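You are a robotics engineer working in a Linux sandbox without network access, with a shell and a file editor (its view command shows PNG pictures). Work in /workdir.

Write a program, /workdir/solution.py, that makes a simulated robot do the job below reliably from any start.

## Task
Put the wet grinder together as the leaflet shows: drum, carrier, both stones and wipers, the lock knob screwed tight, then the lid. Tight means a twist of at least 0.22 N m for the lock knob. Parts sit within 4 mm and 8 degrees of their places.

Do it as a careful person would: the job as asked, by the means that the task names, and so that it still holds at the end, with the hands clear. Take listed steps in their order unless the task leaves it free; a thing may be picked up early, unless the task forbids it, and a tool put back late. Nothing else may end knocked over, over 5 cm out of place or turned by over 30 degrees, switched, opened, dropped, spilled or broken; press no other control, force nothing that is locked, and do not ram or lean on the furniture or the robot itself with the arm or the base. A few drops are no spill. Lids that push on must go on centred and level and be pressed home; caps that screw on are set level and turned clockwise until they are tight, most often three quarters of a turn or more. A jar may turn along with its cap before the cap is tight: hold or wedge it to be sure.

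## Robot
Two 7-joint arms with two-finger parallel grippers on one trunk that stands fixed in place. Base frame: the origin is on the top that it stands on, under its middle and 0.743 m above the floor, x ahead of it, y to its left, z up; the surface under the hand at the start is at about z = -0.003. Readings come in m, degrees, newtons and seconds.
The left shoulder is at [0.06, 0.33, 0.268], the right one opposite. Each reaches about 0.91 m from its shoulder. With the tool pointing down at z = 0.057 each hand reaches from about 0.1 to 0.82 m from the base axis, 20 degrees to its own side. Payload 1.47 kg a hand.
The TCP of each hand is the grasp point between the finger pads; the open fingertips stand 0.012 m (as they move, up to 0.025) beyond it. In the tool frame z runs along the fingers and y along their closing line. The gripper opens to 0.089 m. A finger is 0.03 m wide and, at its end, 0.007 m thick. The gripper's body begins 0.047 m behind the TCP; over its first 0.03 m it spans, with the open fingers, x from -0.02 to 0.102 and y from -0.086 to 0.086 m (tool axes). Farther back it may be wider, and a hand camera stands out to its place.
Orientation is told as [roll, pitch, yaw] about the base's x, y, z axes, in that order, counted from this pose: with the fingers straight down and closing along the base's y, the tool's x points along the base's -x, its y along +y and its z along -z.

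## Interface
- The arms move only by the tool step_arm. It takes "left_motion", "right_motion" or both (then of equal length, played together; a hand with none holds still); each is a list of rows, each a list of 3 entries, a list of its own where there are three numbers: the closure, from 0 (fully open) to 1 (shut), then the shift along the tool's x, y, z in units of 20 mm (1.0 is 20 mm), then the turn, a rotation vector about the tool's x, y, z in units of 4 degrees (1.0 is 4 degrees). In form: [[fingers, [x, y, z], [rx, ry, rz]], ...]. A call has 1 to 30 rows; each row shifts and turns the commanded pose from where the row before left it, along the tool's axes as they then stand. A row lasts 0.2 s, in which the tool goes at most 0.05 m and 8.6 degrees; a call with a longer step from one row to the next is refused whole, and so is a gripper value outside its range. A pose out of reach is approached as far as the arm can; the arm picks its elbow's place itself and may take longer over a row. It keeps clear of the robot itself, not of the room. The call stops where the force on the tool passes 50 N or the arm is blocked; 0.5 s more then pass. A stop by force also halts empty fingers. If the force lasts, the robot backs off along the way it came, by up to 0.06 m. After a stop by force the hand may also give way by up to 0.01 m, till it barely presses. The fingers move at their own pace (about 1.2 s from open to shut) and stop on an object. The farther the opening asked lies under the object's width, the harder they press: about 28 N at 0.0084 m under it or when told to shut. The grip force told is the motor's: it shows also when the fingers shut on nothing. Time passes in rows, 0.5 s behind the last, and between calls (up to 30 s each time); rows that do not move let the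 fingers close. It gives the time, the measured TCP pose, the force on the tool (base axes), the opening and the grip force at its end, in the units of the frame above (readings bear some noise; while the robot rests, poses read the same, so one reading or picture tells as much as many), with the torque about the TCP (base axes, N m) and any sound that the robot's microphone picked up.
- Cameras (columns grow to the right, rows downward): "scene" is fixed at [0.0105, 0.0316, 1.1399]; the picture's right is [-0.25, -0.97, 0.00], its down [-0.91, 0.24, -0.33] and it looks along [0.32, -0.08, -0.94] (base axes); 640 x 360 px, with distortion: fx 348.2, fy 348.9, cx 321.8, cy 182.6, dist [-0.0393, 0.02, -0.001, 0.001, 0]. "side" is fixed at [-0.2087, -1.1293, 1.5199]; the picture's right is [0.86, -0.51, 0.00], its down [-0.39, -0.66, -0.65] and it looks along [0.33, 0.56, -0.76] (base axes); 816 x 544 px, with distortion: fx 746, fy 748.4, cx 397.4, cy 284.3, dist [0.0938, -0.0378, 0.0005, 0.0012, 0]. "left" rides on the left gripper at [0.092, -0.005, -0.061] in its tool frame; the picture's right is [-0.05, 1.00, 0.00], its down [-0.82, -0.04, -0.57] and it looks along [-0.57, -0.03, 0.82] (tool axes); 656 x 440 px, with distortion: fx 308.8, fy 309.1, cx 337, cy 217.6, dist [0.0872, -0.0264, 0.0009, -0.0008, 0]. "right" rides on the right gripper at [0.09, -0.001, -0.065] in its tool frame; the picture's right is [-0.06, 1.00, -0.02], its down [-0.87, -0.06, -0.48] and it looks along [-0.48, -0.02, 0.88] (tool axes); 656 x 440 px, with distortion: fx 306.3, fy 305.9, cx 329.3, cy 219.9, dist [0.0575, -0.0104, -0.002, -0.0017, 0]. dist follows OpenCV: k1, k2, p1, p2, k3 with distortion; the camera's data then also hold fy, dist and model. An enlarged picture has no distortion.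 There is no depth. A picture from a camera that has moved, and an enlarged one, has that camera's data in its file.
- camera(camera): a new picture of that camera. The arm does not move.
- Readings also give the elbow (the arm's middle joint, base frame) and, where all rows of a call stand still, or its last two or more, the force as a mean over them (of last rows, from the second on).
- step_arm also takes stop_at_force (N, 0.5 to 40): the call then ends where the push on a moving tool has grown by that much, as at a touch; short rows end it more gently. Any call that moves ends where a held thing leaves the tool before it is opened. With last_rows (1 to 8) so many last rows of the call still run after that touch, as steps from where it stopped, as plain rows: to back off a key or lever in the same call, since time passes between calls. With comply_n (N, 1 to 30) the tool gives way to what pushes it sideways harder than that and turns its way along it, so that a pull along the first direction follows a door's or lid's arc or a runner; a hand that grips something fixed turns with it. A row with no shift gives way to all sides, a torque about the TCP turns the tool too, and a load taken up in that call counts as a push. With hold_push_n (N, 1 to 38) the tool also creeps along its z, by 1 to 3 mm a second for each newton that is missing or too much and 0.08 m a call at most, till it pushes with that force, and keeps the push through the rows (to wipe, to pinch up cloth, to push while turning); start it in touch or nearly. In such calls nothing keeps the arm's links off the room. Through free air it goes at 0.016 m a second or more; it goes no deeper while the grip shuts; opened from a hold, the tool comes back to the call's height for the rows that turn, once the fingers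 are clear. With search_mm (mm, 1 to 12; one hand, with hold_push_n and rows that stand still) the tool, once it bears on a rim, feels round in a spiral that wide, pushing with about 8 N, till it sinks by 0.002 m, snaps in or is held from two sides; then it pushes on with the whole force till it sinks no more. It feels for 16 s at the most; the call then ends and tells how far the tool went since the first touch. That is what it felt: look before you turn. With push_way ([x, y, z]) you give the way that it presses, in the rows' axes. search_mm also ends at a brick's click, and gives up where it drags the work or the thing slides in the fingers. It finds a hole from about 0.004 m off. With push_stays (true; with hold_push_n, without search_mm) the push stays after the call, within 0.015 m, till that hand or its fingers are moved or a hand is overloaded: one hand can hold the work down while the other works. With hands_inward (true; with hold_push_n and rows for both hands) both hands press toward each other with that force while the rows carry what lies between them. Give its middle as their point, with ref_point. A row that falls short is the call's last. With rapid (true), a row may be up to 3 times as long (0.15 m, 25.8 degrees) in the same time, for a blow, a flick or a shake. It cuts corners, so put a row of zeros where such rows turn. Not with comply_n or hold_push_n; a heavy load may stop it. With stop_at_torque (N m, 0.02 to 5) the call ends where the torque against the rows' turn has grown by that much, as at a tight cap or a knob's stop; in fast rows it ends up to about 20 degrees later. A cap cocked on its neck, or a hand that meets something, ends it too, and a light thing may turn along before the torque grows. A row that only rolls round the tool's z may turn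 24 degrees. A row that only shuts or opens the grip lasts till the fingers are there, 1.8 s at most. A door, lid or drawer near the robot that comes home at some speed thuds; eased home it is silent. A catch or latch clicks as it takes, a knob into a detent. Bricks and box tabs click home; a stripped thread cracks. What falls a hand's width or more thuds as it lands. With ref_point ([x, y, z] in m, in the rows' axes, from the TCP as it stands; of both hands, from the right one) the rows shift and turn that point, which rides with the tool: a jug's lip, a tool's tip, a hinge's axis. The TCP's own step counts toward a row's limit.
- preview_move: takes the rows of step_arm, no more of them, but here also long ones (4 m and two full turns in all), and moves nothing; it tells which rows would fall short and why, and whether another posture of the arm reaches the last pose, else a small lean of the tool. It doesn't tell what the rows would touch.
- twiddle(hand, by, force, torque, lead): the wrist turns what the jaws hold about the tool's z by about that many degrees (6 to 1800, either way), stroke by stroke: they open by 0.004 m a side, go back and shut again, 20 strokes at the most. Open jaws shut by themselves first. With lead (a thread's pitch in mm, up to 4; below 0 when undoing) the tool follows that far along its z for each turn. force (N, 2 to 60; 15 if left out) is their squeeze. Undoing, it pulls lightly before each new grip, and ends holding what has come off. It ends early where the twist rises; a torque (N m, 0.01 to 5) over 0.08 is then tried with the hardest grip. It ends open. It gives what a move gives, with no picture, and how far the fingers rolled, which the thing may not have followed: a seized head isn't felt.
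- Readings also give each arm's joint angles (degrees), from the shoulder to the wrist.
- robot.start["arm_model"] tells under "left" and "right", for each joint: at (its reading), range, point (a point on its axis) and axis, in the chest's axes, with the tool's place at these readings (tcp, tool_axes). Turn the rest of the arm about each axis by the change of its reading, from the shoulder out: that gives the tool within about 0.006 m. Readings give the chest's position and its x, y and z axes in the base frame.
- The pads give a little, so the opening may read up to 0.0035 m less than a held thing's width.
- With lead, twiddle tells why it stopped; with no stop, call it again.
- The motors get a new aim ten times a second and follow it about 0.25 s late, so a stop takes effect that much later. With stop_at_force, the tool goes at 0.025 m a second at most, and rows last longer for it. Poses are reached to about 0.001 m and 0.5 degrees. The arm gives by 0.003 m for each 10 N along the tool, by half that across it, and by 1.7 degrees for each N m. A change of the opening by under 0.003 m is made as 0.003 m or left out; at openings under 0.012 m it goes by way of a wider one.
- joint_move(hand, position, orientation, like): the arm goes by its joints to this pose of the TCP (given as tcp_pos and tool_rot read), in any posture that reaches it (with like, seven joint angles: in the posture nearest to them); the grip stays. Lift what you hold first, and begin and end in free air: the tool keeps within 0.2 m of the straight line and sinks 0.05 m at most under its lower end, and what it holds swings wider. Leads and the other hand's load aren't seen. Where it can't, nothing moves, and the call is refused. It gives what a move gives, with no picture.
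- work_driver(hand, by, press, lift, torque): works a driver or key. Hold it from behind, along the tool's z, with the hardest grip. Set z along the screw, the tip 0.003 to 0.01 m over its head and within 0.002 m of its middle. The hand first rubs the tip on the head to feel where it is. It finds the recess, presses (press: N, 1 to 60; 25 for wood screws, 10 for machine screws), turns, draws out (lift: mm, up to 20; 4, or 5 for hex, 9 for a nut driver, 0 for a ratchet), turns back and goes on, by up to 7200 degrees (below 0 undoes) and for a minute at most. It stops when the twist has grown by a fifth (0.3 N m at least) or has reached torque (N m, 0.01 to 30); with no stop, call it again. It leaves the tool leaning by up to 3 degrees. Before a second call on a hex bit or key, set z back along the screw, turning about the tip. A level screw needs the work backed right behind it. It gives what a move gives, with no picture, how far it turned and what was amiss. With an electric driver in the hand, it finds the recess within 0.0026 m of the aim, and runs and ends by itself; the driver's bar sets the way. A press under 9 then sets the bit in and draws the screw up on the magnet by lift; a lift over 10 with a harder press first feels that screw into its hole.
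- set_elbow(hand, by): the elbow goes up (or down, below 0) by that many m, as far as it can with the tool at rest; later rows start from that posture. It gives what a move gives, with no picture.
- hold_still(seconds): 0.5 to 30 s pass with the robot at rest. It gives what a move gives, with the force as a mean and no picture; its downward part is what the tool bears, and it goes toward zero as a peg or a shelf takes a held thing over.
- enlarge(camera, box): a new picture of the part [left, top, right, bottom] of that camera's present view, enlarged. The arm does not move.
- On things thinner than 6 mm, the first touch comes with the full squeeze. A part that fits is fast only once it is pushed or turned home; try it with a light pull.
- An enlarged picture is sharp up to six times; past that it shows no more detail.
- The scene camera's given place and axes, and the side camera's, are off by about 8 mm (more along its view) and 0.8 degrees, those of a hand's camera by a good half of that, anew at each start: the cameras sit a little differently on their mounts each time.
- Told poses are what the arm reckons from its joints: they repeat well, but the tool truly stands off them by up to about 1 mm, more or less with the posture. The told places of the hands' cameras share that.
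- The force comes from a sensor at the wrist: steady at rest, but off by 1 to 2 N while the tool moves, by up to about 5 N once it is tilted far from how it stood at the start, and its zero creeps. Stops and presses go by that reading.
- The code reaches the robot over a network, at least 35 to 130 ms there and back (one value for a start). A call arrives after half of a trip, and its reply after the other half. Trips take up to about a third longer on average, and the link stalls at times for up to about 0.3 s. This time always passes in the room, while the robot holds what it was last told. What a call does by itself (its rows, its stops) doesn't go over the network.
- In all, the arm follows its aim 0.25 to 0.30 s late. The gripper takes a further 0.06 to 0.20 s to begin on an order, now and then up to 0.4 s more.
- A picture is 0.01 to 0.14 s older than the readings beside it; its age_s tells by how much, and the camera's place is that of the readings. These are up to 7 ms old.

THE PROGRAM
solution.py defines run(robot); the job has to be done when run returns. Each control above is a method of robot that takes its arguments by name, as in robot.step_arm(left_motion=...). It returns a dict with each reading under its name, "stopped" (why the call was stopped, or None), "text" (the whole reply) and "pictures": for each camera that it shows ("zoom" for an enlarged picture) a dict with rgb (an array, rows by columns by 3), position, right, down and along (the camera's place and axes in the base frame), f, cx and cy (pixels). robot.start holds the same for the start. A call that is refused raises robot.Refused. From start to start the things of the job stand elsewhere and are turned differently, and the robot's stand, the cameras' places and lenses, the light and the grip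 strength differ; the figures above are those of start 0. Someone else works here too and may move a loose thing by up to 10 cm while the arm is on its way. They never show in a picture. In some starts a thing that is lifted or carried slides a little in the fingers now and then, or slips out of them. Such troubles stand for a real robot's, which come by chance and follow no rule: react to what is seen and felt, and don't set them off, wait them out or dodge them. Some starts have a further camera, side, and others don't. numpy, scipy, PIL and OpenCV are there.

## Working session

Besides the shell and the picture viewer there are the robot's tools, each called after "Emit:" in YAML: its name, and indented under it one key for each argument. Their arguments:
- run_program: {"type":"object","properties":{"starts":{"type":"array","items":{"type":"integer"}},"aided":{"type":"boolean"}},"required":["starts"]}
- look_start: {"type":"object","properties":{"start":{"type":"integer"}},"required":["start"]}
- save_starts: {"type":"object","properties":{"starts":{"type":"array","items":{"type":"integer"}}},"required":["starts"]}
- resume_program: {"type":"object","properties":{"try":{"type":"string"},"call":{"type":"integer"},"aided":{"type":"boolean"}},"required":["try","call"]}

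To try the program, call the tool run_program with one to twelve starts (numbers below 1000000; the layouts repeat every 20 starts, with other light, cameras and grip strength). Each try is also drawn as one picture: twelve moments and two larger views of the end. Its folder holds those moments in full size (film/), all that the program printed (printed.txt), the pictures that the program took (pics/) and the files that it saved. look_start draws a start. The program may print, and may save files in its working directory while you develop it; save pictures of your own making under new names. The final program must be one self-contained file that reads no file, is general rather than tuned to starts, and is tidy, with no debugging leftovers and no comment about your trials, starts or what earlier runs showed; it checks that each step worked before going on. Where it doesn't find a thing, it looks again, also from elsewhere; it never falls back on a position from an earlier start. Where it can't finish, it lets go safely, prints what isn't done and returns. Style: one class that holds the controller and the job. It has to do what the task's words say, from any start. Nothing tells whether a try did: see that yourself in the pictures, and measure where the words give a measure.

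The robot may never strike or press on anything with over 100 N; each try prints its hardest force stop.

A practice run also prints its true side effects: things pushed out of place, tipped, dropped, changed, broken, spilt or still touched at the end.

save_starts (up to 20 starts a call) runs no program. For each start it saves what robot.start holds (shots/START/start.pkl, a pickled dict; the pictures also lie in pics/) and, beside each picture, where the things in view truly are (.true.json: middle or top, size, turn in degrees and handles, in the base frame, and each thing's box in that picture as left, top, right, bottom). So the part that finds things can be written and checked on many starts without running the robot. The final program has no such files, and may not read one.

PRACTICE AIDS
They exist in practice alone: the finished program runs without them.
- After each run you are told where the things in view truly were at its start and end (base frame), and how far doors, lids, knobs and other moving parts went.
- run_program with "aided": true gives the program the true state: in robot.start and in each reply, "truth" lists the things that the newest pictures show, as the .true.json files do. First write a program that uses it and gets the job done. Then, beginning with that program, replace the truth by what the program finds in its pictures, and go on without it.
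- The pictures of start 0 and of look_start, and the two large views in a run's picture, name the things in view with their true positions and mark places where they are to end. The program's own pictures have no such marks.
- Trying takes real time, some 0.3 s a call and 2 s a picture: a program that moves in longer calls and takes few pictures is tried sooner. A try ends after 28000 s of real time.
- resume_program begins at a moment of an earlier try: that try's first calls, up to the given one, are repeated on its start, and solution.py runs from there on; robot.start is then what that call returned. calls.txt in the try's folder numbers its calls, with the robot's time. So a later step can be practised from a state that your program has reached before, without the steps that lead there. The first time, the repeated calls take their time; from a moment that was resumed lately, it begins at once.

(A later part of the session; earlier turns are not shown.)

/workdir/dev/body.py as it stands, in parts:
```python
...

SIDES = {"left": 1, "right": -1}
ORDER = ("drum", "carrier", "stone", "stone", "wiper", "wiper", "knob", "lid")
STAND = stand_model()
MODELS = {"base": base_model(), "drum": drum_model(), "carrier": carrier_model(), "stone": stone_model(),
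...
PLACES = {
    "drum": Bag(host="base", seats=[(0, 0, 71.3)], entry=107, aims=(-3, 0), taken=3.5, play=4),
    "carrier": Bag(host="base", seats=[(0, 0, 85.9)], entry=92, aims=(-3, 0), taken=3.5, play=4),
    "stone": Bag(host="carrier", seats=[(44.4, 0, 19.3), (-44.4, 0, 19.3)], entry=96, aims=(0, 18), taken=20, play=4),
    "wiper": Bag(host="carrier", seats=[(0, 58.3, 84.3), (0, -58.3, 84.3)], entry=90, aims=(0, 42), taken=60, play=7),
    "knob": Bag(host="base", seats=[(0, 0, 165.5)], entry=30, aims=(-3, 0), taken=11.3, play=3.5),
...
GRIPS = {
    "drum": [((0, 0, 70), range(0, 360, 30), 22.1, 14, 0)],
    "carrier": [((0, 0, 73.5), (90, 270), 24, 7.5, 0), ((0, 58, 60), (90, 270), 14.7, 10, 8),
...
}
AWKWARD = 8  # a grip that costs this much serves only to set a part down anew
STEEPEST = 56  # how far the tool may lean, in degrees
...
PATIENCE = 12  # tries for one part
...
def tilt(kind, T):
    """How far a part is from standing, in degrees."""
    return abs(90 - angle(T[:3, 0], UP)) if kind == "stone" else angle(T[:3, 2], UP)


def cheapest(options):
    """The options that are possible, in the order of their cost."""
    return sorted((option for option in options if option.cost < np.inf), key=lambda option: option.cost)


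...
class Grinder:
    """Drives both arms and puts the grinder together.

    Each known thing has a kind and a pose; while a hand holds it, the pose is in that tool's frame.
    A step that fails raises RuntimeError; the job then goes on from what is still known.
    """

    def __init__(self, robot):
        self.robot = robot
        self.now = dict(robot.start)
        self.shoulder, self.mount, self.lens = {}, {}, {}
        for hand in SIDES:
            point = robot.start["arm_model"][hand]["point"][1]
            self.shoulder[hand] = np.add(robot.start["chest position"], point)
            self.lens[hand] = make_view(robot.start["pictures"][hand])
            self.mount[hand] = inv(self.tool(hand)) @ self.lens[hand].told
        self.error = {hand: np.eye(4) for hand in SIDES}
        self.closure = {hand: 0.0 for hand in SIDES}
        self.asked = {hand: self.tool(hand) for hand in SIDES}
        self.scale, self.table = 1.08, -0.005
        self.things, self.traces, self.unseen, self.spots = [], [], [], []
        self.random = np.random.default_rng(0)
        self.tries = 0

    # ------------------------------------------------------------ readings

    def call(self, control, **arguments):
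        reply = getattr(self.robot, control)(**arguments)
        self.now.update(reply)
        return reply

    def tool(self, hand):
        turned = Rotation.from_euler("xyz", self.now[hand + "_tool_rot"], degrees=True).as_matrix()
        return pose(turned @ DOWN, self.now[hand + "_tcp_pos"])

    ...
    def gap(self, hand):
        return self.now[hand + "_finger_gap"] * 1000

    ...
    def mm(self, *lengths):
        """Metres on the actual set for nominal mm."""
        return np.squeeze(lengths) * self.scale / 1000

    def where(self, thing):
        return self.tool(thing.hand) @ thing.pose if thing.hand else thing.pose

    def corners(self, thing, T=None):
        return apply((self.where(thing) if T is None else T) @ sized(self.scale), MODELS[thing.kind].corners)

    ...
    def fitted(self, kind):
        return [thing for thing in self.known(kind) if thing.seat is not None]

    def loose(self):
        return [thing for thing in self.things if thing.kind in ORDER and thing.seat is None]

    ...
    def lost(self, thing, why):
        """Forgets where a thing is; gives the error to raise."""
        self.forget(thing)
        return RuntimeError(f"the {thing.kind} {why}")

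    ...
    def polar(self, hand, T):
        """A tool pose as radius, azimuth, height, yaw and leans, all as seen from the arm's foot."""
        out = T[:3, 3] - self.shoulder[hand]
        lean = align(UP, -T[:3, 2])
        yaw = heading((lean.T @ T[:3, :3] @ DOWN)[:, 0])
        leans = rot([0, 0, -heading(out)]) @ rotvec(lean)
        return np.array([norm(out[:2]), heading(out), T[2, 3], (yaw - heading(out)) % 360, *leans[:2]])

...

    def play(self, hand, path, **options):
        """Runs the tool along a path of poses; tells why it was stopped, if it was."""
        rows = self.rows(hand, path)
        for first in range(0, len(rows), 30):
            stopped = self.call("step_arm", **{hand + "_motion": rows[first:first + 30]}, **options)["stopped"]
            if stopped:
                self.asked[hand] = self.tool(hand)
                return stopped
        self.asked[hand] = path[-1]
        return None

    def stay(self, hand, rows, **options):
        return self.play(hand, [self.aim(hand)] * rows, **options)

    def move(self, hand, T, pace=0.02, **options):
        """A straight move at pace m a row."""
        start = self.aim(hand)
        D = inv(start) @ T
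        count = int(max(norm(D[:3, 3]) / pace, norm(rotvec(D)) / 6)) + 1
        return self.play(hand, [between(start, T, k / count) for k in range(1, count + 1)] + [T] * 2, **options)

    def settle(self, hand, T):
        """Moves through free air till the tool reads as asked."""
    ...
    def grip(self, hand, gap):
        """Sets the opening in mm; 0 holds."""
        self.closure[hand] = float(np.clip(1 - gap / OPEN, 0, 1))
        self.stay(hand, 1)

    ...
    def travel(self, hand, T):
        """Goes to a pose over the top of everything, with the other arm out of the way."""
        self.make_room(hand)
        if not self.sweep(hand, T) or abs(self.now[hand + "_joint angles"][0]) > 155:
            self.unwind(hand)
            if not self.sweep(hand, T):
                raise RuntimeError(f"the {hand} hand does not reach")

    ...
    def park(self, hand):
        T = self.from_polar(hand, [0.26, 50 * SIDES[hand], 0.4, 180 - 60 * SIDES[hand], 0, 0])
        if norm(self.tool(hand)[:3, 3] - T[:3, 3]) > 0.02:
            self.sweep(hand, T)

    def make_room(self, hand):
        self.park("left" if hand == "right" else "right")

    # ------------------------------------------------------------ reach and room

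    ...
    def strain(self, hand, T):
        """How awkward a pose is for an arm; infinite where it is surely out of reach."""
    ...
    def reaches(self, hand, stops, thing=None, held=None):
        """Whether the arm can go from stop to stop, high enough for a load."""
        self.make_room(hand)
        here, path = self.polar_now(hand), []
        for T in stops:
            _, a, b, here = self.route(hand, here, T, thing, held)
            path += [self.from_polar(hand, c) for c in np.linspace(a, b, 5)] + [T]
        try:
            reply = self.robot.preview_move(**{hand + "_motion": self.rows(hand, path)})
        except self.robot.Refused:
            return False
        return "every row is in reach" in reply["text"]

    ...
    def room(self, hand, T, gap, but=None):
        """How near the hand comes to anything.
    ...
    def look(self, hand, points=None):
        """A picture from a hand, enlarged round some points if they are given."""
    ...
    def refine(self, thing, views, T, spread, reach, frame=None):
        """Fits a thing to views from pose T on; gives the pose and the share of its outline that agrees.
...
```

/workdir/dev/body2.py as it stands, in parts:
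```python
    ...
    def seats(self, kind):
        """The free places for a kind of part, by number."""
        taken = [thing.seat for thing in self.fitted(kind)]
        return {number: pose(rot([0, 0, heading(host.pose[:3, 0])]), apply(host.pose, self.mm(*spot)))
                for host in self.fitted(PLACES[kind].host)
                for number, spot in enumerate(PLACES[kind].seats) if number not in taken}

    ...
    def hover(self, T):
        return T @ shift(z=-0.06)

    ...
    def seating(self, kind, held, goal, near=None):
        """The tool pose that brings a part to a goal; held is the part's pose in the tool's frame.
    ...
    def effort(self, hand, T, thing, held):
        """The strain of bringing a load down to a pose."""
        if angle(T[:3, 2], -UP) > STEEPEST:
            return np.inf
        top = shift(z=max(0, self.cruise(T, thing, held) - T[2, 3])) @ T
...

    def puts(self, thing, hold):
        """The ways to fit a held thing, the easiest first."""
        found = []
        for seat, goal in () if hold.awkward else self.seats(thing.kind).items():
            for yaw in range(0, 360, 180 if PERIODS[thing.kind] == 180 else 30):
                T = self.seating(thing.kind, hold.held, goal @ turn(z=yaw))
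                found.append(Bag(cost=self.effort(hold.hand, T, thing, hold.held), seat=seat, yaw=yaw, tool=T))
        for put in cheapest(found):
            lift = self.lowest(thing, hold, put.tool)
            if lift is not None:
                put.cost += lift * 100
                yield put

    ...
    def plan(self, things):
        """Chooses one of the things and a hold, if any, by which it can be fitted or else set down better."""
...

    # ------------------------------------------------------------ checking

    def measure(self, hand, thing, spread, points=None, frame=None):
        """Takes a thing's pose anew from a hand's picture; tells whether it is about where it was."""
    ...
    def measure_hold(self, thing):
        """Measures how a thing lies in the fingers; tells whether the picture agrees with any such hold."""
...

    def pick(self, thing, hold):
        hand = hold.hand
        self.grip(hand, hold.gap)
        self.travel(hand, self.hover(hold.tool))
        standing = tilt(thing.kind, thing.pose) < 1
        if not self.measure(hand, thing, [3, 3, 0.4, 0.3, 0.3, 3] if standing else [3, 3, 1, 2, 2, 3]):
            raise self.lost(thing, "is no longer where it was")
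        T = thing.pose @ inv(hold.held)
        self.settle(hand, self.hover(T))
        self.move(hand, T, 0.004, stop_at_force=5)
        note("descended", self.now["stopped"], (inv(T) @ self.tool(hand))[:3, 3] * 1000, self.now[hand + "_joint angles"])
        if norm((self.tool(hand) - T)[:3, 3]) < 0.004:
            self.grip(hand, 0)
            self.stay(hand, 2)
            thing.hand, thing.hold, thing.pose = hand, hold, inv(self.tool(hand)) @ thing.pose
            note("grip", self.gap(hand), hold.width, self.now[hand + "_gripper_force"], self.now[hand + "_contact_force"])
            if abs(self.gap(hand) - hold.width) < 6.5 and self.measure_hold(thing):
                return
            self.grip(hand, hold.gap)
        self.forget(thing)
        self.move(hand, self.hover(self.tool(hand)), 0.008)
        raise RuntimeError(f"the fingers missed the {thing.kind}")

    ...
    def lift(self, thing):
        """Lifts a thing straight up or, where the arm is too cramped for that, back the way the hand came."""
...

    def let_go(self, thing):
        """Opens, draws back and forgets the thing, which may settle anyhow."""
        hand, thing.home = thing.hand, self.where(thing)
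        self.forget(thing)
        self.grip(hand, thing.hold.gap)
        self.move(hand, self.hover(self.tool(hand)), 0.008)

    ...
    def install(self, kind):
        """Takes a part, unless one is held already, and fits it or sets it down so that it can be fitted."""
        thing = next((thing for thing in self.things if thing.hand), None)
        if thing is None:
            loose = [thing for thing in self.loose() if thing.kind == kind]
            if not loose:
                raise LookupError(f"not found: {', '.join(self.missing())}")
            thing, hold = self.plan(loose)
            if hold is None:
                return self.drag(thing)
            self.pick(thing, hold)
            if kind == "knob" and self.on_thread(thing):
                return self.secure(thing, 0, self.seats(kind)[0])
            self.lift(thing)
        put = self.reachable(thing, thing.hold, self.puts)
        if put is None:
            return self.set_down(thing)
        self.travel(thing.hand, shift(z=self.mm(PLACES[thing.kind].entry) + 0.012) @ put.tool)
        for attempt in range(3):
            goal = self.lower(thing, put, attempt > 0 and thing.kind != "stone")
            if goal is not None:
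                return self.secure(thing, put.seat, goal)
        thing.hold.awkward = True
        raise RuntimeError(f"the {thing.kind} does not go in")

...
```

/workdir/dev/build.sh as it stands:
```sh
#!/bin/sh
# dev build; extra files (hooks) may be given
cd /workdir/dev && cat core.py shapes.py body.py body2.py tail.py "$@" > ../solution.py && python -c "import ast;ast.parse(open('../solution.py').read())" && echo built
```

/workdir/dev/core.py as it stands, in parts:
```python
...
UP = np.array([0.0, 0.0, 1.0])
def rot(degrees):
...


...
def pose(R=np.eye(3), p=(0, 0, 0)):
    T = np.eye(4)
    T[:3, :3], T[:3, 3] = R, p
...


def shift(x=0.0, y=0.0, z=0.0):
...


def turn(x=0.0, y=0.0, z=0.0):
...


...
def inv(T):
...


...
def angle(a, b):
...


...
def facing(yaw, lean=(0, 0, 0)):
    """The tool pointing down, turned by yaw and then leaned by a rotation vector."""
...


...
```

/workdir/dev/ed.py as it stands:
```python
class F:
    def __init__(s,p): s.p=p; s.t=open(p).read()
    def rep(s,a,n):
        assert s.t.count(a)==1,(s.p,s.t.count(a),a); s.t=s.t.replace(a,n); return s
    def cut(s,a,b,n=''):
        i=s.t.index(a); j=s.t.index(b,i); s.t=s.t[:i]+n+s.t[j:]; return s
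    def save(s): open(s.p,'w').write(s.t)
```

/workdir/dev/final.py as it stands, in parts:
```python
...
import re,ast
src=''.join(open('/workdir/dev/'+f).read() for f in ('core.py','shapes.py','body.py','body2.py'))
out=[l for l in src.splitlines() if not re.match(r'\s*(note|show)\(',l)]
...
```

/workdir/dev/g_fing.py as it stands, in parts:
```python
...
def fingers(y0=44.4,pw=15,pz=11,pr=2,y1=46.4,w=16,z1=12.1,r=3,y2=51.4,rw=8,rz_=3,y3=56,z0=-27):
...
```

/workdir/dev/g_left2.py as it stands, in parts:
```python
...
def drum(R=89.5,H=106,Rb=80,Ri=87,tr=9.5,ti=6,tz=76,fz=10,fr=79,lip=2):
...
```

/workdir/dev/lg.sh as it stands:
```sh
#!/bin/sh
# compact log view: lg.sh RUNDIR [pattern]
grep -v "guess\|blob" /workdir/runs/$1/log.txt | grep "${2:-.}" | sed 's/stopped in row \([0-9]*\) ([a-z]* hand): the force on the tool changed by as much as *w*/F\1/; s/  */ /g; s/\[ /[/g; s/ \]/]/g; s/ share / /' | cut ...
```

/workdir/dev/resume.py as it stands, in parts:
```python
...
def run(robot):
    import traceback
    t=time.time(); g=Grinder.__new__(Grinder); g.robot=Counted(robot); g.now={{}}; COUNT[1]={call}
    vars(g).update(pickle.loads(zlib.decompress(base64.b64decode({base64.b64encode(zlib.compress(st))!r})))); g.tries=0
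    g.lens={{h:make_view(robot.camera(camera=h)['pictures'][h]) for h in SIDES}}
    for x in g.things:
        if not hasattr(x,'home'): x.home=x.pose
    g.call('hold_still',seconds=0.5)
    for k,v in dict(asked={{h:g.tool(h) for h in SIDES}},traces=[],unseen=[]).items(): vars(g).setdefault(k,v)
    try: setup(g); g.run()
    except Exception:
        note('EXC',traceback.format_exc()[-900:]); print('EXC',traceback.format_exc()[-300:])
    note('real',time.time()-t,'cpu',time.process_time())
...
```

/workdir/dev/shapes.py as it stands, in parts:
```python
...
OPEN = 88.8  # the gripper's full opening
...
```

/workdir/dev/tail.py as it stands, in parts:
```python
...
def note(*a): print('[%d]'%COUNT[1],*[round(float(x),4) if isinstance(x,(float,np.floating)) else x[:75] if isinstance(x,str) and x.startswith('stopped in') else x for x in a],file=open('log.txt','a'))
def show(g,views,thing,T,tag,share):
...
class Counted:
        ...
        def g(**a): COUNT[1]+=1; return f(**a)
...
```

```bash
cd /workdir/dev && cp body.py body_pre_heave.py && cp body2.py body2_pre_heave.py && cat > p1.py <<'E'
from ed import F
F('body.py').rep('''"drum": [((0, 0, 70), range(0, 360, 30), 22.1, 14, 0)],''','''"drum": [((0, 0, 64), range(0, 360, 30), 22.1, 14, 0)],''').rep('''AWKWARD = 8 ''','''WALL = Bag(radius=86.5, height=88, width=6, gap=24)  # where and how each of two hands pinches the drum
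AWKWARD = 8 ''').rep('''SIDES = {"left": 1, "right": -1}
''','''SIDES = {"left": 1, "right": -1}
OTHER = {"left": "right", "right": "left"}
''').rep('''        self.tries = 0

''','''        self.tries = self.drum_lifts = 0
        self.helper = None

''').rep('''    A step that fails raises''','''    While both hands carry a thing, helper is the second hand's pose in the frame of the one that leads.
    A step that fails raises''').cut('    def play(self, hand, path, **options):','    def stay(self','''    def play(self, hand, path, **options):
        """Runs the tool along a path of poses; tells why it was stopped, if it was."""
        paths = {hand: path} if self.helper is None else {hand: path, OTHER[hand]: [T @ self.helper for T in path]}
        rows = {arm: self.rows(arm, paths[arm]) for arm in paths}
        for first in range(0, len(path), 30):
            motions = {arm + "_motion": rows[arm][first:first + 30] for arm in paths}
            stopped = self.call("step_arm", **motions, **options)["stopped"]
            if stopped:
                self.asked.update({arm: self.tool(arm) for arm in paths})
                return stopped
        self.asked.update({arm: paths[arm][-1] for arm in paths})
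        return None

''').rep('''        self.closure[hand] = float(np.clip(1 - gap / OPEN, 0, 1))
''','''        for arm in [hand] if self.helper is None else SIDES:
            self.closure[arm] = float(np.clip(1 - gap / OPEN, 0, 1))
''').rep('''    def make_room(self, hand):
        self.park("left" if hand == "right" else "right")

''','').rep('''        self.make_room(hand)
        if not''','''        self.park(OTHER[hand])
        if not''').rep('''        self.make_room(hand)
''','''        self.park(OTHER[hand])
''').rep('''        try:
            reply = self.robot.preview_move(**{hand + "_motion": self.rows(hand, path)})
''','''        return self.previewed({hand: path})

    def previewed(self, paths):
        try:
            reply = self.robot.preview_move(**{hand + "_motion": self.rows(hand, paths[hand]) for hand in paths})
''').save()
F('body2.py').rep('''                found.append(Bag(cost=self.effort(hold.hand, T, thing, hold.held), seat=seat, yaw=yaw, tool=T))
''','''                spin = angle(T[:3, 0], hold.tool[:3, 0]) / 60 if thing.kind == "drum" else 0
                found.append(Bag(cost=self.effort(hold.hand, T, thing, hold.held) + spin, seat=seat, yaw=yaw, tool=T))
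''').rep('''"""The ways to fit a held thing, the easiest first."""''','''"""The ways to fit a held thing, the easiest first; the heavy drum would creep if it were spun."""''').rep('''    # ------------------------------------------------------------ checking
''','''    def wall_grips(self, drum, over):
        """The tool poses, in the drum's frame, with which both hands can bring it over the shaft, or None."""
        start, goal, ways = drum.pose[:3, 3], self.seats("drum")[0][:3, 3], []
        places = [start + 0.06 * UP, start, [*start[:2], over], [*goal[:2], over], goal]
        for yaw in range(-75, 76, 15):
            stops, grips = [pose(rot([0, 0, yaw]), place) for place in places], {}
            for hand, side in SIDES.items():
                options = []
                for flip, lean in product((0, 180), range(-45, 46, 15)):
                    pads = pose(facing(flip), self.mm(0, side * WALL.radius, WALL.height))
                    path = [stop @ pads @ turn(y=lean) @ shift(z=-0.012) for stop in stops]
                    options.append(Bag(cost=max(self.strain(hand, T) for T in path) + abs(lean) / 60, path=path))
                grips[hand] = next((option for option in cheapest(options)
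                                    if all(self.room(hand, T, WALL.gap) > 0.002 for T in option.path)), None)
            if all(grips.values()):
                ways.append(Bag(cost=sum(grip.cost for grip in grips.values()) + abs(yaw) / 100,
                                paths={hand: grip.path for hand, grip in grips.items()}))
        for way in cheapest(ways):
            if self.previewed(way.paths):
                note("wall grips", way.cost, [self.polar(hand, way.paths[hand][1]) for hand in SIDES])
                return {hand: inv(drum.pose) @ path[1] for hand, path in way.paths.items()}
        return None

    # ------------------------------------------------------------ checking
''').rep('''    def pick(self, thing, hold):
        hand = hold.hand
        self.grip(hand, hold.gap)
        self.travel(hand, self.hover(hold.tool))
        standing = tilt(thing.kind, thing.pose) < 1
        if not self.measure(hand, thing, [3, 3, 0.4, 0.3, 0.3, 3] if standing else [3, 3, 1, 2, 2, 3]):
            raise self.lost(thing, "is no longer where it was")
''','''    def confirm(self, hand, thing):
        """A last look at a thing before it is taken."""
        standing = tilt(thing.kind, thing.pose) < 1
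        if not self.measure(hand, thing, [3, 3, 0.4, 0.3, 0.3, 3] if standing else [3, 3, 1, 2, 2, 3]):
            raise self.lost(thing, "is no longer where it was")

    def find_flats(self, drum, hold):
        """Feels the drum's eight-sided tube from three sides and turns the pads to where it is narrowest."""
        phase = 0
        for yaw in (0, 15, -15):
            self.move(hold.hand, drum.pose @ turn(z=yaw) @ inv(hold.held))
            self.grip(hold.hand, 0)
            phase -= self.gap(hold.hand) * np.exp(8j * np.radians(yaw))
            note("felt tube", self.gap(hold.hand))
            self.grip(hold.hand, hold.gap)
        self.move(hold.hand, drum.pose @ turn(z=np.angle(phase, deg=True) / 8) @ inv(hold.held))

    def pick(self, thing, hold):
        hand = hold.hand
        self.grip(hand, hold.gap)
        self.travel(hand, self.hover(hold.tool))
        self.confirm(hand, thing)
''').rep('''< 0.004:
            self.grip(hand, 0)
''','''< 0.004:
            if thing.kind == "drum":
                self.find_flats(thing, hold)
            self.grip(hand, 0)
''').rep('''    def let_go(self, thing):''','''    def lift_drum(self, drum):
        """Lifts the drum by its tube, but sets it back if it creeps in the fingers."""
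        start, depth = self.tool(drum.hand), drum.pose[2, 3]
        self.drum_lifts += 1
        self.lift(drum)
        self.measure_hold(drum)
        if drum.pose[2, 3] > depth + 0.0018 and tilt("drum", drum.home) < 3 and self.tries < PATIENCE - 4:
            self.move(drum.hand, start, 0.003, stop_at_force=8)
            self.let_go(drum)
            raise RuntimeError("the drum creeps in the fingers")

    def heave(self, drum):
        """Carries the drum onto the shaft with both hands on its wall; if that fails, sets it back."""
        over = self.seats("drum")[0][2, 3] + self.mm(PLACES["drum"].entry) + 0.015
        grips = self.wall_grips(drum, over)
        if grips is None:
            raise RuntimeError("the drum is out of reach for two hands")
        hand = min(SIDES, key=lambda arm: grips[arm][2, 2])
        for arm, go in ((OTHER[hand], self.travel), (hand, self.sweep)):
            self.grip(arm, WALL.gap)
            go(arm, shift(z=0.06) @ drum.pose @ grips[arm])
        self.confirm(hand, drum)
        for arm in SIDES:
            self.settle(arm, shift(z=0.06) @ drum.pose @ grips[arm])
        start, rise = drum.pose @ grips[hand], shift(z=over - drum.pose[2, 3])
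        self.helper = inv(grips[hand]) @ grips[OTHER[hand]]
        drum.hand, drum.hold, drum.pose = hand, WALL, inv(grips[hand])
        try:
            if self.move(hand, start, 0.004, stop_at_force=5):
                raise RuntimeError("the fingers missed the drum")
            self.grip(hand, 0)
            self.stay(hand, 2)
            note("pinched", [(self.gap(arm), self.now[arm + "_contact_force"]) for arm in SIDES])
            if any(abs(self.gap(arm) - WALL.width) > 3 for arm in SIDES):
                raise RuntimeError("the fingers missed the drum")
            if self.move(hand, rise @ start, 0.008) or not self.thread_drum(drum):
                self.move(hand, shift(*(start - self.tool(hand))[:2, 3]) @ self.tool(hand), 0.01, stop_at_force=15)
                self.move(hand, start, 0.004, stop_at_force=5)
                raise RuntimeError("two hands did not get the drum onto the shaft")
        finally:
            self.let_go(drum)
            self.helper = None

    def thread_drum(self, drum):
        """Brings the drum over the shaft and feels round till it sinks; if it does not, lifts it clear again."""
        hand, goal, top = drum.hand, self.seats("drum")[0], self.tool(drum.hand)[2, 3]

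        def level(z, aside=0j):
            T = self.seating("drum", drum.pose, goal, self.asked[hand])
            return shift(aside.real, aside.imag, z - T[2, 3]) @ T

        if self.move(hand, level(top), 0.01):
            return False
        views = [self.look(arm, self.corners(drum)) for arm in SIDES]
        T, share = self.refine(drum, views, self.where(drum), [2, 2, 2, 1, 1, 1], 5)
        show(self, views, drum, T, "hold", share)
        if share < 0.55:
            return False
        drum.pose = inv(self.tool(hand)) @ T
        height, bottom = top, (goal @ inv(drum.pose))[2, 3]
        for step in range(16):
            aside = 0.0006 * np.sqrt(step) * np.exp(2.4j * step)
            self.move(hand, level(height, aside), 0.002)
            self.move(hand, level(bottom - 0.003, aside), 0.002, stop_at_force=4)
            note("threaded", step, (self.where(drum) - goal)[:3, 3] * 1000, [(self.gap(arm), self.now[arm + "_contact_force"]) for arm in SIDES])
            height = self.tool(hand)[2, 3] + 0.003
            if height < bottom + 0.008:
                return True
        self.move(hand, level(top), 0.005, stop_at_force=30)
        return False

    def let_go(self, thing):''').rep('''            thing, hold = self.plan(loose)
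''','''            if kind == "drum" and self.drum_lifts > 1 and tilt(kind, loose[0].pose) < 1:
                self.drum_lifts = 1
                return self.heave(loose[0])
            thing, hold = self.plan(loose)
''').rep('''            self.lift(thing)
        put =''','''            (self.lift_drum if kind == "drum" else self.lift)(thing)
        put =''').rep('''and fits it or sets it down so that it can be fitted."""''','''and fits it or sets it down so that it can be fitted.

        A drum that one hand has twice failed to carry is taken with both.
        """''').save()
E
python p1.py && python final.py; cat > hook_dr.py <<'E'

def setup(g):
    global ORDER
    g.helper=None; g.drum_lifts=0
    td=g.to_do
    g.to_do=lambda: [] if g.fitted('drum') else td()
E
sed -i "s/g.call('hold_still'/g.helper=None; vars(g).setdefault('drum_lifts',0); g.call('hold_still'/" resume.py; python resume.py 044_start407 122 hook_dr.py
```

```text
1682 lines
built
```

Emit:
resume_program:
  try: "044_start407"
  call: 122

```text
start 407: the program ran to its end; ended at 292 s after 4 calls; force stops 0; side effects: none; picture: runs/049_start407/film.png
truly, at the start (base frame, m): wet grinder base middle [0.424, -0.251, 0.093], turned -92.0 degrees; grinder drum middle [0.425, 0.011, 0.052], turned -101.0 degrees; roller carrier middle [0.39, -0.489, 0.038], turned -61.0 degrees; roller stone middle [0.178, 0.037, 0.031], turned -169.0 degrees; roller stone middle [0.195, -0.053, 0.032], turned -172.0 degrees; batter wiper middle [0.141, 0.14, 0.052], turned 103.0 degrees; batter wiper middle [0.164, 0.11, 0.052], turned -82.0 degrees; grinder lid middle [0.582, -0.545, 0.019], turned -82.0 degrees; lock knob middle [0.386, -0.665, 0.005], turned -73.0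 degrees; roller holder middle [0.176, 0.049, 0.013], turned -79.0 degrees
truly, at the end (base frame, m): wet grinder base middle [0.424, -0.251, 0.093], turned -92.0 degrees; grinder drum middle [0.425, 0.011, 0.052], turned -101.0 degrees; roller carrier middle [0.39, -0.489, 0.038], turned -61.0 degrees; roller stone middle [0.178, 0.037, 0.031], turned -169.0 degrees; roller stone middle [0.195, -0.053, 0.032], turned -172.0 degrees; batter wiper middle [0.141, 0.14, 0.052], turned 103.0 degrees; batter wiper middle [0.164, 0.11, 0.052], turned -82.0 degrees; grinder lid middle [0.582, -0.545, 0.019], turned -82.0 degrees; lock knob middle [0.386, -0.665, 0.005], turned -73.0 degrees
Giving up: Can't get local object 'setup.<locals>.<lambda>'
Not fitted: drum, carrier, stone, stone, wiper, wiper, knob, lid
```

```bash
cd /workdir/dev && cat > hook_dr.py <<'E'

_td=Grinder.to_do
Grinder.to_do=lambda g: [] if g.fitted('drum') else _td(g)
E
python resume.py 044_start407 122 hook_dr.py
```

```text
built
```

Emit:
resume_program:
  try: "044_start407"
  call: 122

```text
start 407: the program ran to its end; ended at 759 s after 215 calls; force stops 0; side effects: none; picture: runs/050_start407/film.png
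truly, at the start (base frame, m): wet grinder base middle [0.424, -0.251, 0.093], turned -92.0 degrees; grinder drum middle [0.425, 0.011, 0.052], turned -101.0 degrees; roller carrier middle [0.39, -0.489, 0.038], turned -61.0 degrees; roller stone middle [0.178, 0.037, 0.031], turned -169.0 degrees; roller stone middle [0.195, -0.053, 0.032], turned -172.0 degrees; batter wiper middle [0.141, 0.14, 0.052], turned 103.0 degrees; batter wiper middle [0.164, 0.11, 0.052], turned -82.0 degrees; grinder lid middle [0.582, -0.545, 0.019], turned -82.0 degrees; lock knob middle [0.386, -0.665, 0.005], turned -73.0 degrees; roller holder middle [0.176, 0.049, 0.013], turned -79.0 degrees
truly, at the end (base frame, m): wet grinder base middle [0.424, -0.251, 0.093], turned -92.0 degrees; grinder drum middle [0.36, -0.25, 0.133], turned -99.0 degrees; roller carrier middle [0.39, -0.489, 0.038], turned -61.0 degrees; roller stone middle [0.178, 0.037, 0.031], turned -169.0 degrees; roller stone middle [0.195, -0.053, 0.032], turned -172.0 degrees; batter wiper middle [0.141, 0.14, 0.052], turned 103.0 degrees; batter wiper middle [0.164, 0.11, 0.052], turned -82.0 degrees; grinder lid middle [0.582, -0.545, 0.019], turned -82.0 degrees; lock knob middle [0.386, -0.665, 0.005], turned -73.0 degrees
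Trying again: the drum creeps in the fingers
Trying again: the drum creeps in the fingers
The grinder is assembled.
```

```bash
cd /workdir && dev/lg.sh 050_start407 . 190 | grep -v "found \(lid\|knob\|wiper\|stone\|holder\|carrier\)" | head -70
```

```text
[123] == install drum try 1 cpu 0
[126] plan drum right puts 0.2025 24.7496 40.7496 [0.5 43.05 0.07 76.87 0. -0.]
[130] v000 measure drum 0.84 [0.26 0.52 -0.14 0.02 -0.07 0.]
[133] descended None [0.68 0.3 0.3] [45.7, 18.2, -2.7, 121.1, 0.9, 40.9, 102.5]
[135] felt tube 24.8
[138] felt tube 24.4
[141] felt tube 23.7
[145] grip 23.1 24.7496 21.1 [-0.8, -0.5, 0.5]
[146] v001 hold drum 0.79 [-0.12 0.04 -0.32 -0. -0.06 0.03]
[147] lifted 22.7 [0.0, -0.1, -12.3] None
[148] v002 hold drum 0.91 [0.6 0.13 6.49 -0.08 0.1 -0.29]
[151] MISHAP the drum creeps in the fingers
[217] v010 found drum 0.85 [424.55 10.22 -6.2 0.06 1.18]
[217] == install drum try 2 cpu 7
[219] plan drum right puts 0.2168 24.7496 40.7496 [0.5 43.01 0.07 78.17 -0. 0.]
[223] v011 measure drum 0.82 [0.36 0.62 -0.69 -0.01 0.08 -0.06]
[225] descended None [0.62 0.04 0.14] [107.8, 48.9, -73.7, 117.0, 55.8, 60.8, 65.1]
[227] felt tube 24.8
[230] felt tube 24.4
[233] felt tube 23.7
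[237] grip 23.1 24.7496 21.2 [0.4, 0.3, 0.3]
[238] v012 hold drum 0.74 [-0.35 -0.19 -0.13 0.01 -0.02 -0.03]
[239] lifted 22.7 [0.1, 0.1, -12.0] None
[240] v013 hold drum 0.88 [-0.16 0.04 6.25 -0.04 0.18 -0.27]
[243] MISHAP the drum creeps in the fingers
[302] v021 found drum 0.87 [425.8 10.87 -6.21 0.08 1.61]
[302] == install drum try 3 cpu 14
[303] wall grips 0.746 [array([0.43, -31.29, 0.1 , 211.29, 0. , 0.]), array([0.44, 33.69, 0.1 , 146.31, 0. , 0.])]
[309] v022 measure drum 0.70 [-0.01 -0.14 -0.32 -0.01 0.05 0.19]
[315] pinched [(3.6, [0.3, -0.4, 0.4]), (3.6, [-0.2, 1.1, 0.3])]
[319] v023 hold drum 0.78 [0.49 0.08 0.16 -0.11 -0.04 -0.43]
[323] threaded 0 [-0.91 -0.08 1.3] [(3.6, [-0.9, -0.4, -5.3]), (3.6, [1.0, 0.1, -5.5])]
[334] v024 found drum 0.79 [360.92 -250.17 74.67 0.12 1.58]
[335] real 368.3266 cpu 15.1631
```

```bash
cd /workdir/dev && cat > p1.py <<'E'
from ed import F
F('body.py').rep('height=88, width=6, gap=24','height=88, width=5, gap=24').save()
F('body2.py').rep('WALL.width) > 3 for','WALL.width) > 4 for').save()
E
python p1.py; cat > hook_two.py <<'E'

_td=Grinder.to_do
Grinder.to_do=lambda g: [] if g.fitted('drum') else _td(g)
def setup(g): g.drum_lifts=2
E
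./build.sh hook_two.py
```

```text
built
```

Emit:
run_program:
  starts: [417,203,214,215,208,200,212,218]
  aided: true

```text
start 417: the program ran to its end; ended at 441 s after 213 calls; force stops 0; side effects: none; picture: runs/051_start417/film.png
truly, at the start (base frame, m): wet grinder base middle [0.466, 0.095, 0.092], turned -114.0 degrees; grinder drum middle [0.566, 0.344, 0.052], turned -109.0 degrees; roller carrier middle [0.191, -0.121, 0.038], turned -101.0 degrees; roller stone middle [0.361, 0.431, 0.031], turned 165.0 degrees; roller stone middle [0.338, 0.344, 0.031], turned 165.0 degrees; batter wiper middle [0.394, 0.554, 0.052], turned 75.0 degrees; batter wiper middle [0.385, 0.519, 0.052], turned 69.0 degrees; grinder lid middle [0.419, -0.206, 0.019], turned -108.0 degrees; lock knob middle [0.129, -0.231, 0.006], turned -97.0 degrees; roller holder middle [0.364, 0.443, 0.014], turned -105.0 degrees; wet grinder leaflet middle [0.617, -0.321, 0.123], turned -103.0 degrees
truly, at the end (base frame, m): wet grinder base middle [0.466, 0.095, 0.092], turned -114.0 degrees; grinder drum middle [0.409, 0.121, 0.132], turned -103.0 degrees; roller carrier middle [0.191, -0.121, 0.038], turned -101.0 degrees; roller stone middle [0.361, 0.431, 0.031], turned 165.0 degrees; roller stone middle [0.338, 0.344, 0.031], turned 165.0 degrees; batter wiper middle [0.394, 0.554, 0.052], turned 75.0 degrees; batter wiper middle [0.385, 0.519, 0.052], turned 69.0 degrees; grinder lid middle [0.419, -0.206, 0.019], turned -108.0 degrees; lock knob middle [0.129, -0.231, 0.006], turned -97.0 degrees; roller holder middle [0.364, 0.443, 0.014], turned -105.0 degrees
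Trying again: the drum is out of reach for two hands
The grinder is assembled.

start 203: the program ran to its end; ended at 356 s after 162 calls; force stops 0; side effects: none; picture: runs/051_start203/film.png
truly, at the start (base frame, m): wet grinder base middle [0.42, 0.089, 0.091], turned -98.0 degrees; grinder drum middle [0.532, 0.357, 0.052], turned -111.0 degrees; roller carrier middle [0.204, -0.152, 0.038], turned -84.0 degrees; roller stone middle [0.341, 0.409, 0.032], turned 169.0 degrees; roller stone middle [0.324, 0.323, 0.032], turned 169.0 degrees; batter wiper middle [0.349, 0.514, 0.052], turned 88.0 degrees; batter wiper middle [0.355, 0.479, 0.052], turned 79.0 degrees; grinder lid middle [0.444, -0.285, 0.02], turned -103.0 degrees; lock knob middle [0.219, -0.295, 0.007], turned -102.0 degrees; wet grinder leaflet middle [0.668, -0.283, 0.132], turned -99.0 degrees; roller holder middle [0.343, 0.421, 0.015], turned -101.0 degrees
truly, at the end (base frame, m): wet grinder base middle [0.42, 0.089, 0.091], turned -98.0 degrees; grinder drum middle [0.36, 0.097, 0.13], turned -113.0 degrees; roller carrier middle [0.204, -0.152, 0.038], turned -84.0 degrees; roller stone middle [0.341, 0.409, 0.032], turned 169.0 degrees; roller stone middle [0.324, 0.323, 0.032], turned 169.0 degrees; batter wiper middle [0.349, 0.514, 0.052], turned 88.0 degrees; batter wiper middle [0.355, 0.479, 0.052], turned 79.0 degrees; grinder lid middle [0.444, -0.285, 0.02], turned -103.0 degrees; lock knob middle [0.219, -0.295, 0.007], turned -102.0 degrees; roller holder middle [0.343, 0.421, 0.015], turned -101.0 degrees
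The grinder is assembled.

start 214: the program ran to its end; ended at 369 s after 166 calls; force stops 0; side effects: none; picture: runs/051_start214/film.png
truly, at the start (base frame, m): wet grinder base middle [0.394, 0.084, 0.083], turned -79.0 degrees; grinder drum middle [0.475, 0.372, 0.047], turned -103.0 degrees; roller carrier middle [0.269, -0.183, 0.034], turned -76.0 degrees; roller stone middle [0.294, 0.358, 0.028], turned -166.0 degrees; roller stone middle [0.313, 0.279, 0.028], turned -170.0 degrees; batter wiper middle [0.267, 0.47, 0.046], turned 104.0 degrees; batter wiper middle [0.278, 0.423, 0.046], turned 104.0 degrees; grinder lid middle [0.481, -0.183, 0.016], turned -70.0 degrees; lock knob middle [0.418, -0.35, 0.004], turned -94.0 degrees; roller holder middle [0.291, 0.369, 0.012], turned -76.0 degrees; wet grinder leaflet middle [0.732, -0.19, 0.133], turned -80.0 degrees
truly, at the end (base frame, m): wet grinder base middle [0.394, 0.084, 0.083], turned -79.0 degrees; grinder drum middle [0.338, 0.072, 0.119], turned -104.0 degrees; roller carrier middle [0.269, -0.183, 0.034], turned -76.0 degrees; roller stone middle [0.294, 0.358, 0.028], turned -166.0 degrees; roller stone middle [0.313, 0.279, 0.028], turned -170.0 degrees; batter wiper middle [0.267, 0.47, 0.046], turned 104.0 degrees; batter wiper middle [0.278, 0.423, 0.046], turned 104.0 degrees; grinder lid middle [0.481, -0.183, 0.016], turned -70.0 degrees; lock knob middle [0.418, -0.35, 0.004], turned -94.0 degrees; roller holder middle [0.291, 0.369, 0.012], turned -76.0 degrees
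The grinder is assembled.

start 215: the program ran to its end; ended at 557 s after 247 calls; force stops 0; side effects: none; picture: runs/051_start215/film.png
truly, at the start (base frame, m): wet grinder base middle [0.456, -0.056, 0.082], turned -123.0 degrees; grinder drum middle [0.565, 0.253, 0.045], turned -111.0 degrees; roller carrier middle [0.29, -0.277, 0.032], turned -105.0 degrees; roller stone middle [0.363, 0.273, 0.026], turned 172.0 degrees; roller stone middle [0.367, 0.189, 0.026], turned -180.0 degrees; batter wiper middle [0.363, 0.406, 0.045], turned 104.0 degrees; batter wiper middle [0.356, 0.355, 0.045], turned 95.0 degrees; grinder lid middle [0.461, -0.415, 0.014], turned -92.0 degrees; lock knob middle [0.251, -0.392, 0.002], turned -95.0 degrees; roller holder middle [0.363, 0.285, 0.01], turned -93.0 degrees; wet grinder leaflet middle [0.71, -0.42, 0.132], turned -95.0 degrees
truly, at the end (base frame, m): wet grinder base middle [0.456, -0.056, 0.082], turned -123.0 degrees; grinder drum middle [0.408, -0.023, 0.119], turned -86.0 degrees; roller carrier middle [0.29, -0.277, 0.032], turned -105.0 degrees; roller stone middle [0.363, 0.273, 0.026], turned 172.0 degrees; roller stone middle [0.367, 0.189, 0.026], turned -180.0 degrees; batter wiper middle [0.363, 0.406, 0.045], turned 104.0 degrees; batter wiper middle [0.356, 0.355, 0.045], turned 95.0 degrees; grinder lid middle [0.461, -0.415, 0.014], turned -92.0 degrees; lock knob middle [0.251, -0.392, 0.002], turned -95.0 degrees
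Trying again: the drum is no longer where it was
The grinder is assembled.

start 208: the program ran to its end; ended at 348 s after 148 calls; force stops 0; side effects: none; picture: runs/051_start208/film.png
truly, at the start (base frame, m): wet grinder base middle [0.497, -0.218, 0.088], turned -72.0 degrees; grinder drum middle [0.492, 0.061, 0.049], turned -74.0 degrees; roller carrier middle [0.374, -0.542, 0.035], turned -74.0 degrees; roller stone middle [0.21, 0.031, 0.028], turned -166.0 degrees; roller stone middle [0.231, -0.055, 0.028], turned -166.0 degrees; batter wiper middle [0.161, 0.162, 0.048], turned 100.0 degrees; batter wiper middle [0.167, 0.112, 0.048], turned 120.0 degrees; grinder lid middle [0.588, -0.538, 0.016], turned -66.0 degrees; lock knob middle [0.461, -0.655, 0.003], turned -55.0 degrees; roller holder middle [0.207, 0.043, 0.011], turned -76.0 degrees
truly, at the end (base frame, m): wet grinder base middle [0.497, -0.218, 0.088], turned -72.0 degrees; grinder drum middle [0.437, -0.236, 0.128], turned -75.0 degrees; roller carrier middle [0.374, -0.542, 0.035], turned -74.0 degrees; roller stone middle [0.21, 0.031, 0.028], turned -166.0 degrees; roller stone middle [0.231, -0.055, 0.028], turned -166.0 degrees; batter wiper middle [0.161, 0.162, 0.048], turned 100.0 degrees; batter wiper middle [0.167, 0.112, 0.048], turned 120.0 degrees; grinder lid middle [0.588, -0.538, 0.016], turned -66.0 degrees; lock knob middle [0.461, -0.655, 0.003], turned -55.0 degrees
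The grinder is assembled.

start 200: the program ran to its end; ended at 516 s after 241 calls; force stops 0; side effects: none; picture: runs/051_start200/film.png
truly, at the start (base frame, m): wet grinder base middle [0.37, -0.07, 0.086], turned -80.0 degrees; grinder drum middle [0.46, 0.227, 0.05], turned -60.0 degrees; roller carrier middle [0.287, -0.352, 0.037], turned -77.0 degrees; roller stone middle [0.297, 0.224, 0.031], turned -173.0 degrees; roller stone middle [0.305, 0.142, 0.031], turned -168.0 degrees; batter wiper middle [0.283, 0.325, 0.05], turned 93.0 degrees; batter wiper middle [0.275, 0.287, 0.05], turned 102.0 degrees; grinder lid middle [0.531, -0.314, 0.02], turned -95.0 degrees; lock knob middle [0.345, -0.455, 0.008], turned -54.0 degrees; roller holder middle [0.286, 0.233, 0.015], turned -78.0 degrees; wet grinder leaflet middle [0.76, -0.327, 0.122], turned -79.0 degrees
truly, at the end (base frame, m): wet grinder base middle [0.37, -0.07, 0.086], turned -80.0 degrees; grinder drum middle [0.315, -0.079, 0.122], turned -55.0 degrees; roller carrier middle [0.287, -0.352, 0.037], turned -77.0 degrees; roller stone middle [0.297, 0.224, 0.031], turned -173.0 degrees; roller stone middle [0.305, 0.142, 0.031], turned -168.0 degrees; batter wiper middle [0.283, 0.325, 0.05], turned 93.0 degrees; batter wiper middle [0.275, 0.287, 0.05], turned 102.0 degrees; grinder lid middle [0.531, -0.314, 0.02], turned -95.0 degrees; lock knob middle [0.345, -0.455, 0.008], turned -54.0 degrees
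Trying again: the drum is no longer where it was
The grinder is assembled.

start 212: the program ran to its end; ended at 515 s after 234 calls; force stops 0; side effects: none; picture: runs/051_start212/film.png
truly, at the start (base frame, m): wet grinder base middle [0.364, -0.136, 0.094], turned -80.0 degrees; grinder drum middle [0.391, 0.154, 0.052], turned -93.0 degrees; roller carrier middle [0.252, -0.433, 0.037], turned -84.0 degrees; roller stone middle [0.097, 0.085, 0.031], turned -179.0 degrees; roller stone middle [0.112, -0.008, 0.031], turned 6.0 degrees; batter wiper middle [0.099, 0.232, 0.052], turned 100.0 degrees; batter wiper middle [0.099, 0.162, 0.052], turned 94.0 degrees; grinder lid middle [0.464, -0.475, 0.017], turned -76.0 degrees; lock knob middle [0.326, -0.574, 0.003], turned -85.0 degrees; wet grinder leaflet middle [0.704, -0.435, 0.124], turned -83.0 degrees
truly, at the end (base frame, m): wet grinder base middle [0.364, -0.136, 0.094], turned -80.0 degrees; grinder drum middle [0.3, -0.147, 0.136], turned -80.0 degrees; roller carrier middle [0.252, -0.433, 0.037], turned -84.0 degrees; roller stone middle [0.097, 0.085, 0.031], turned -179.0 degrees; roller stone middle [0.112, -0.008, 0.031], turned 6.0 degrees; batter wiper middle [0.099, 0.232, 0.052], turned 100.0 degrees; batter wiper middle [0.099, 0.162, 0.052], turned 94.0 degrees; grinder lid middle [0.464, -0.475, 0.017], turned -76.0 degrees; lock knob middle [0.326, -0.574, 0.003], turned -85.0 degrees
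Trying again: the drum is no longer where it was
The grinder is assembled.

start 218: the program ran to its end; ended at 345 s after 153 calls; force stops 0; side effects: none; picture: runs/051_start218/film.png
truly, at the start (base frame, m): wet grinder base middle [0.345, 0.106, 0.091], turned -105.0 degrees; grinder drum middle [0.517, 0.29, 0.052], turned -98.0 degrees; roller carrier middle [0.22, -0.13, 0.037], turned -111.0 degrees; roller stone middle [0.299, 0.425, 0.03], turned 172.0 degrees; roller stone middle [0.287, 0.335, 0.031], turned -12.0 degrees; batter wiper middle [0.316, 0.551, 0.051], turned 82.0 degrees; batter wiper middle [0.307, 0.512, 0.051], turned 82.0 degrees; grinder lid middle [0.384, -0.268, 0.018], turned -114.0 degrees; lock knob middle [0.098, -0.209, 0.005], turned -142.0 degrees; roller holder middle [0.301, 0.437, 0.013], turned -98.0 degrees
truly, at the end (base frame, m): wet grinder base middle [0.345, 0.106, 0.091], turned -105.0 degrees; grinder drum middle [0.285, 0.124, 0.132], turned -97.0 degrees; roller carrier middle [0.22, -0.13, 0.037], turned -111.0 degrees; roller stone middle [0.299, 0.425, 0.03], turned 172.0 degrees; roller stone middle [0.287, 0.335, 0.031], turned -12.0 degrees; batter wiper middle [0.316, 0.551, 0.051], turned 82.0 degrees; batter wiper middle [0.307, 0.512, 0.051], turned 82.0 degrees; grinder lid middle [0.384, -0.268, 0.018], turned -114.0 degrees; lock knob middle [0.098, -0.209, 0.005], turned -142.0 degrees; roller holder middle [0.301, 0.437, 0.013], turned -98.0 degrees
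The grinder is assembled.
```

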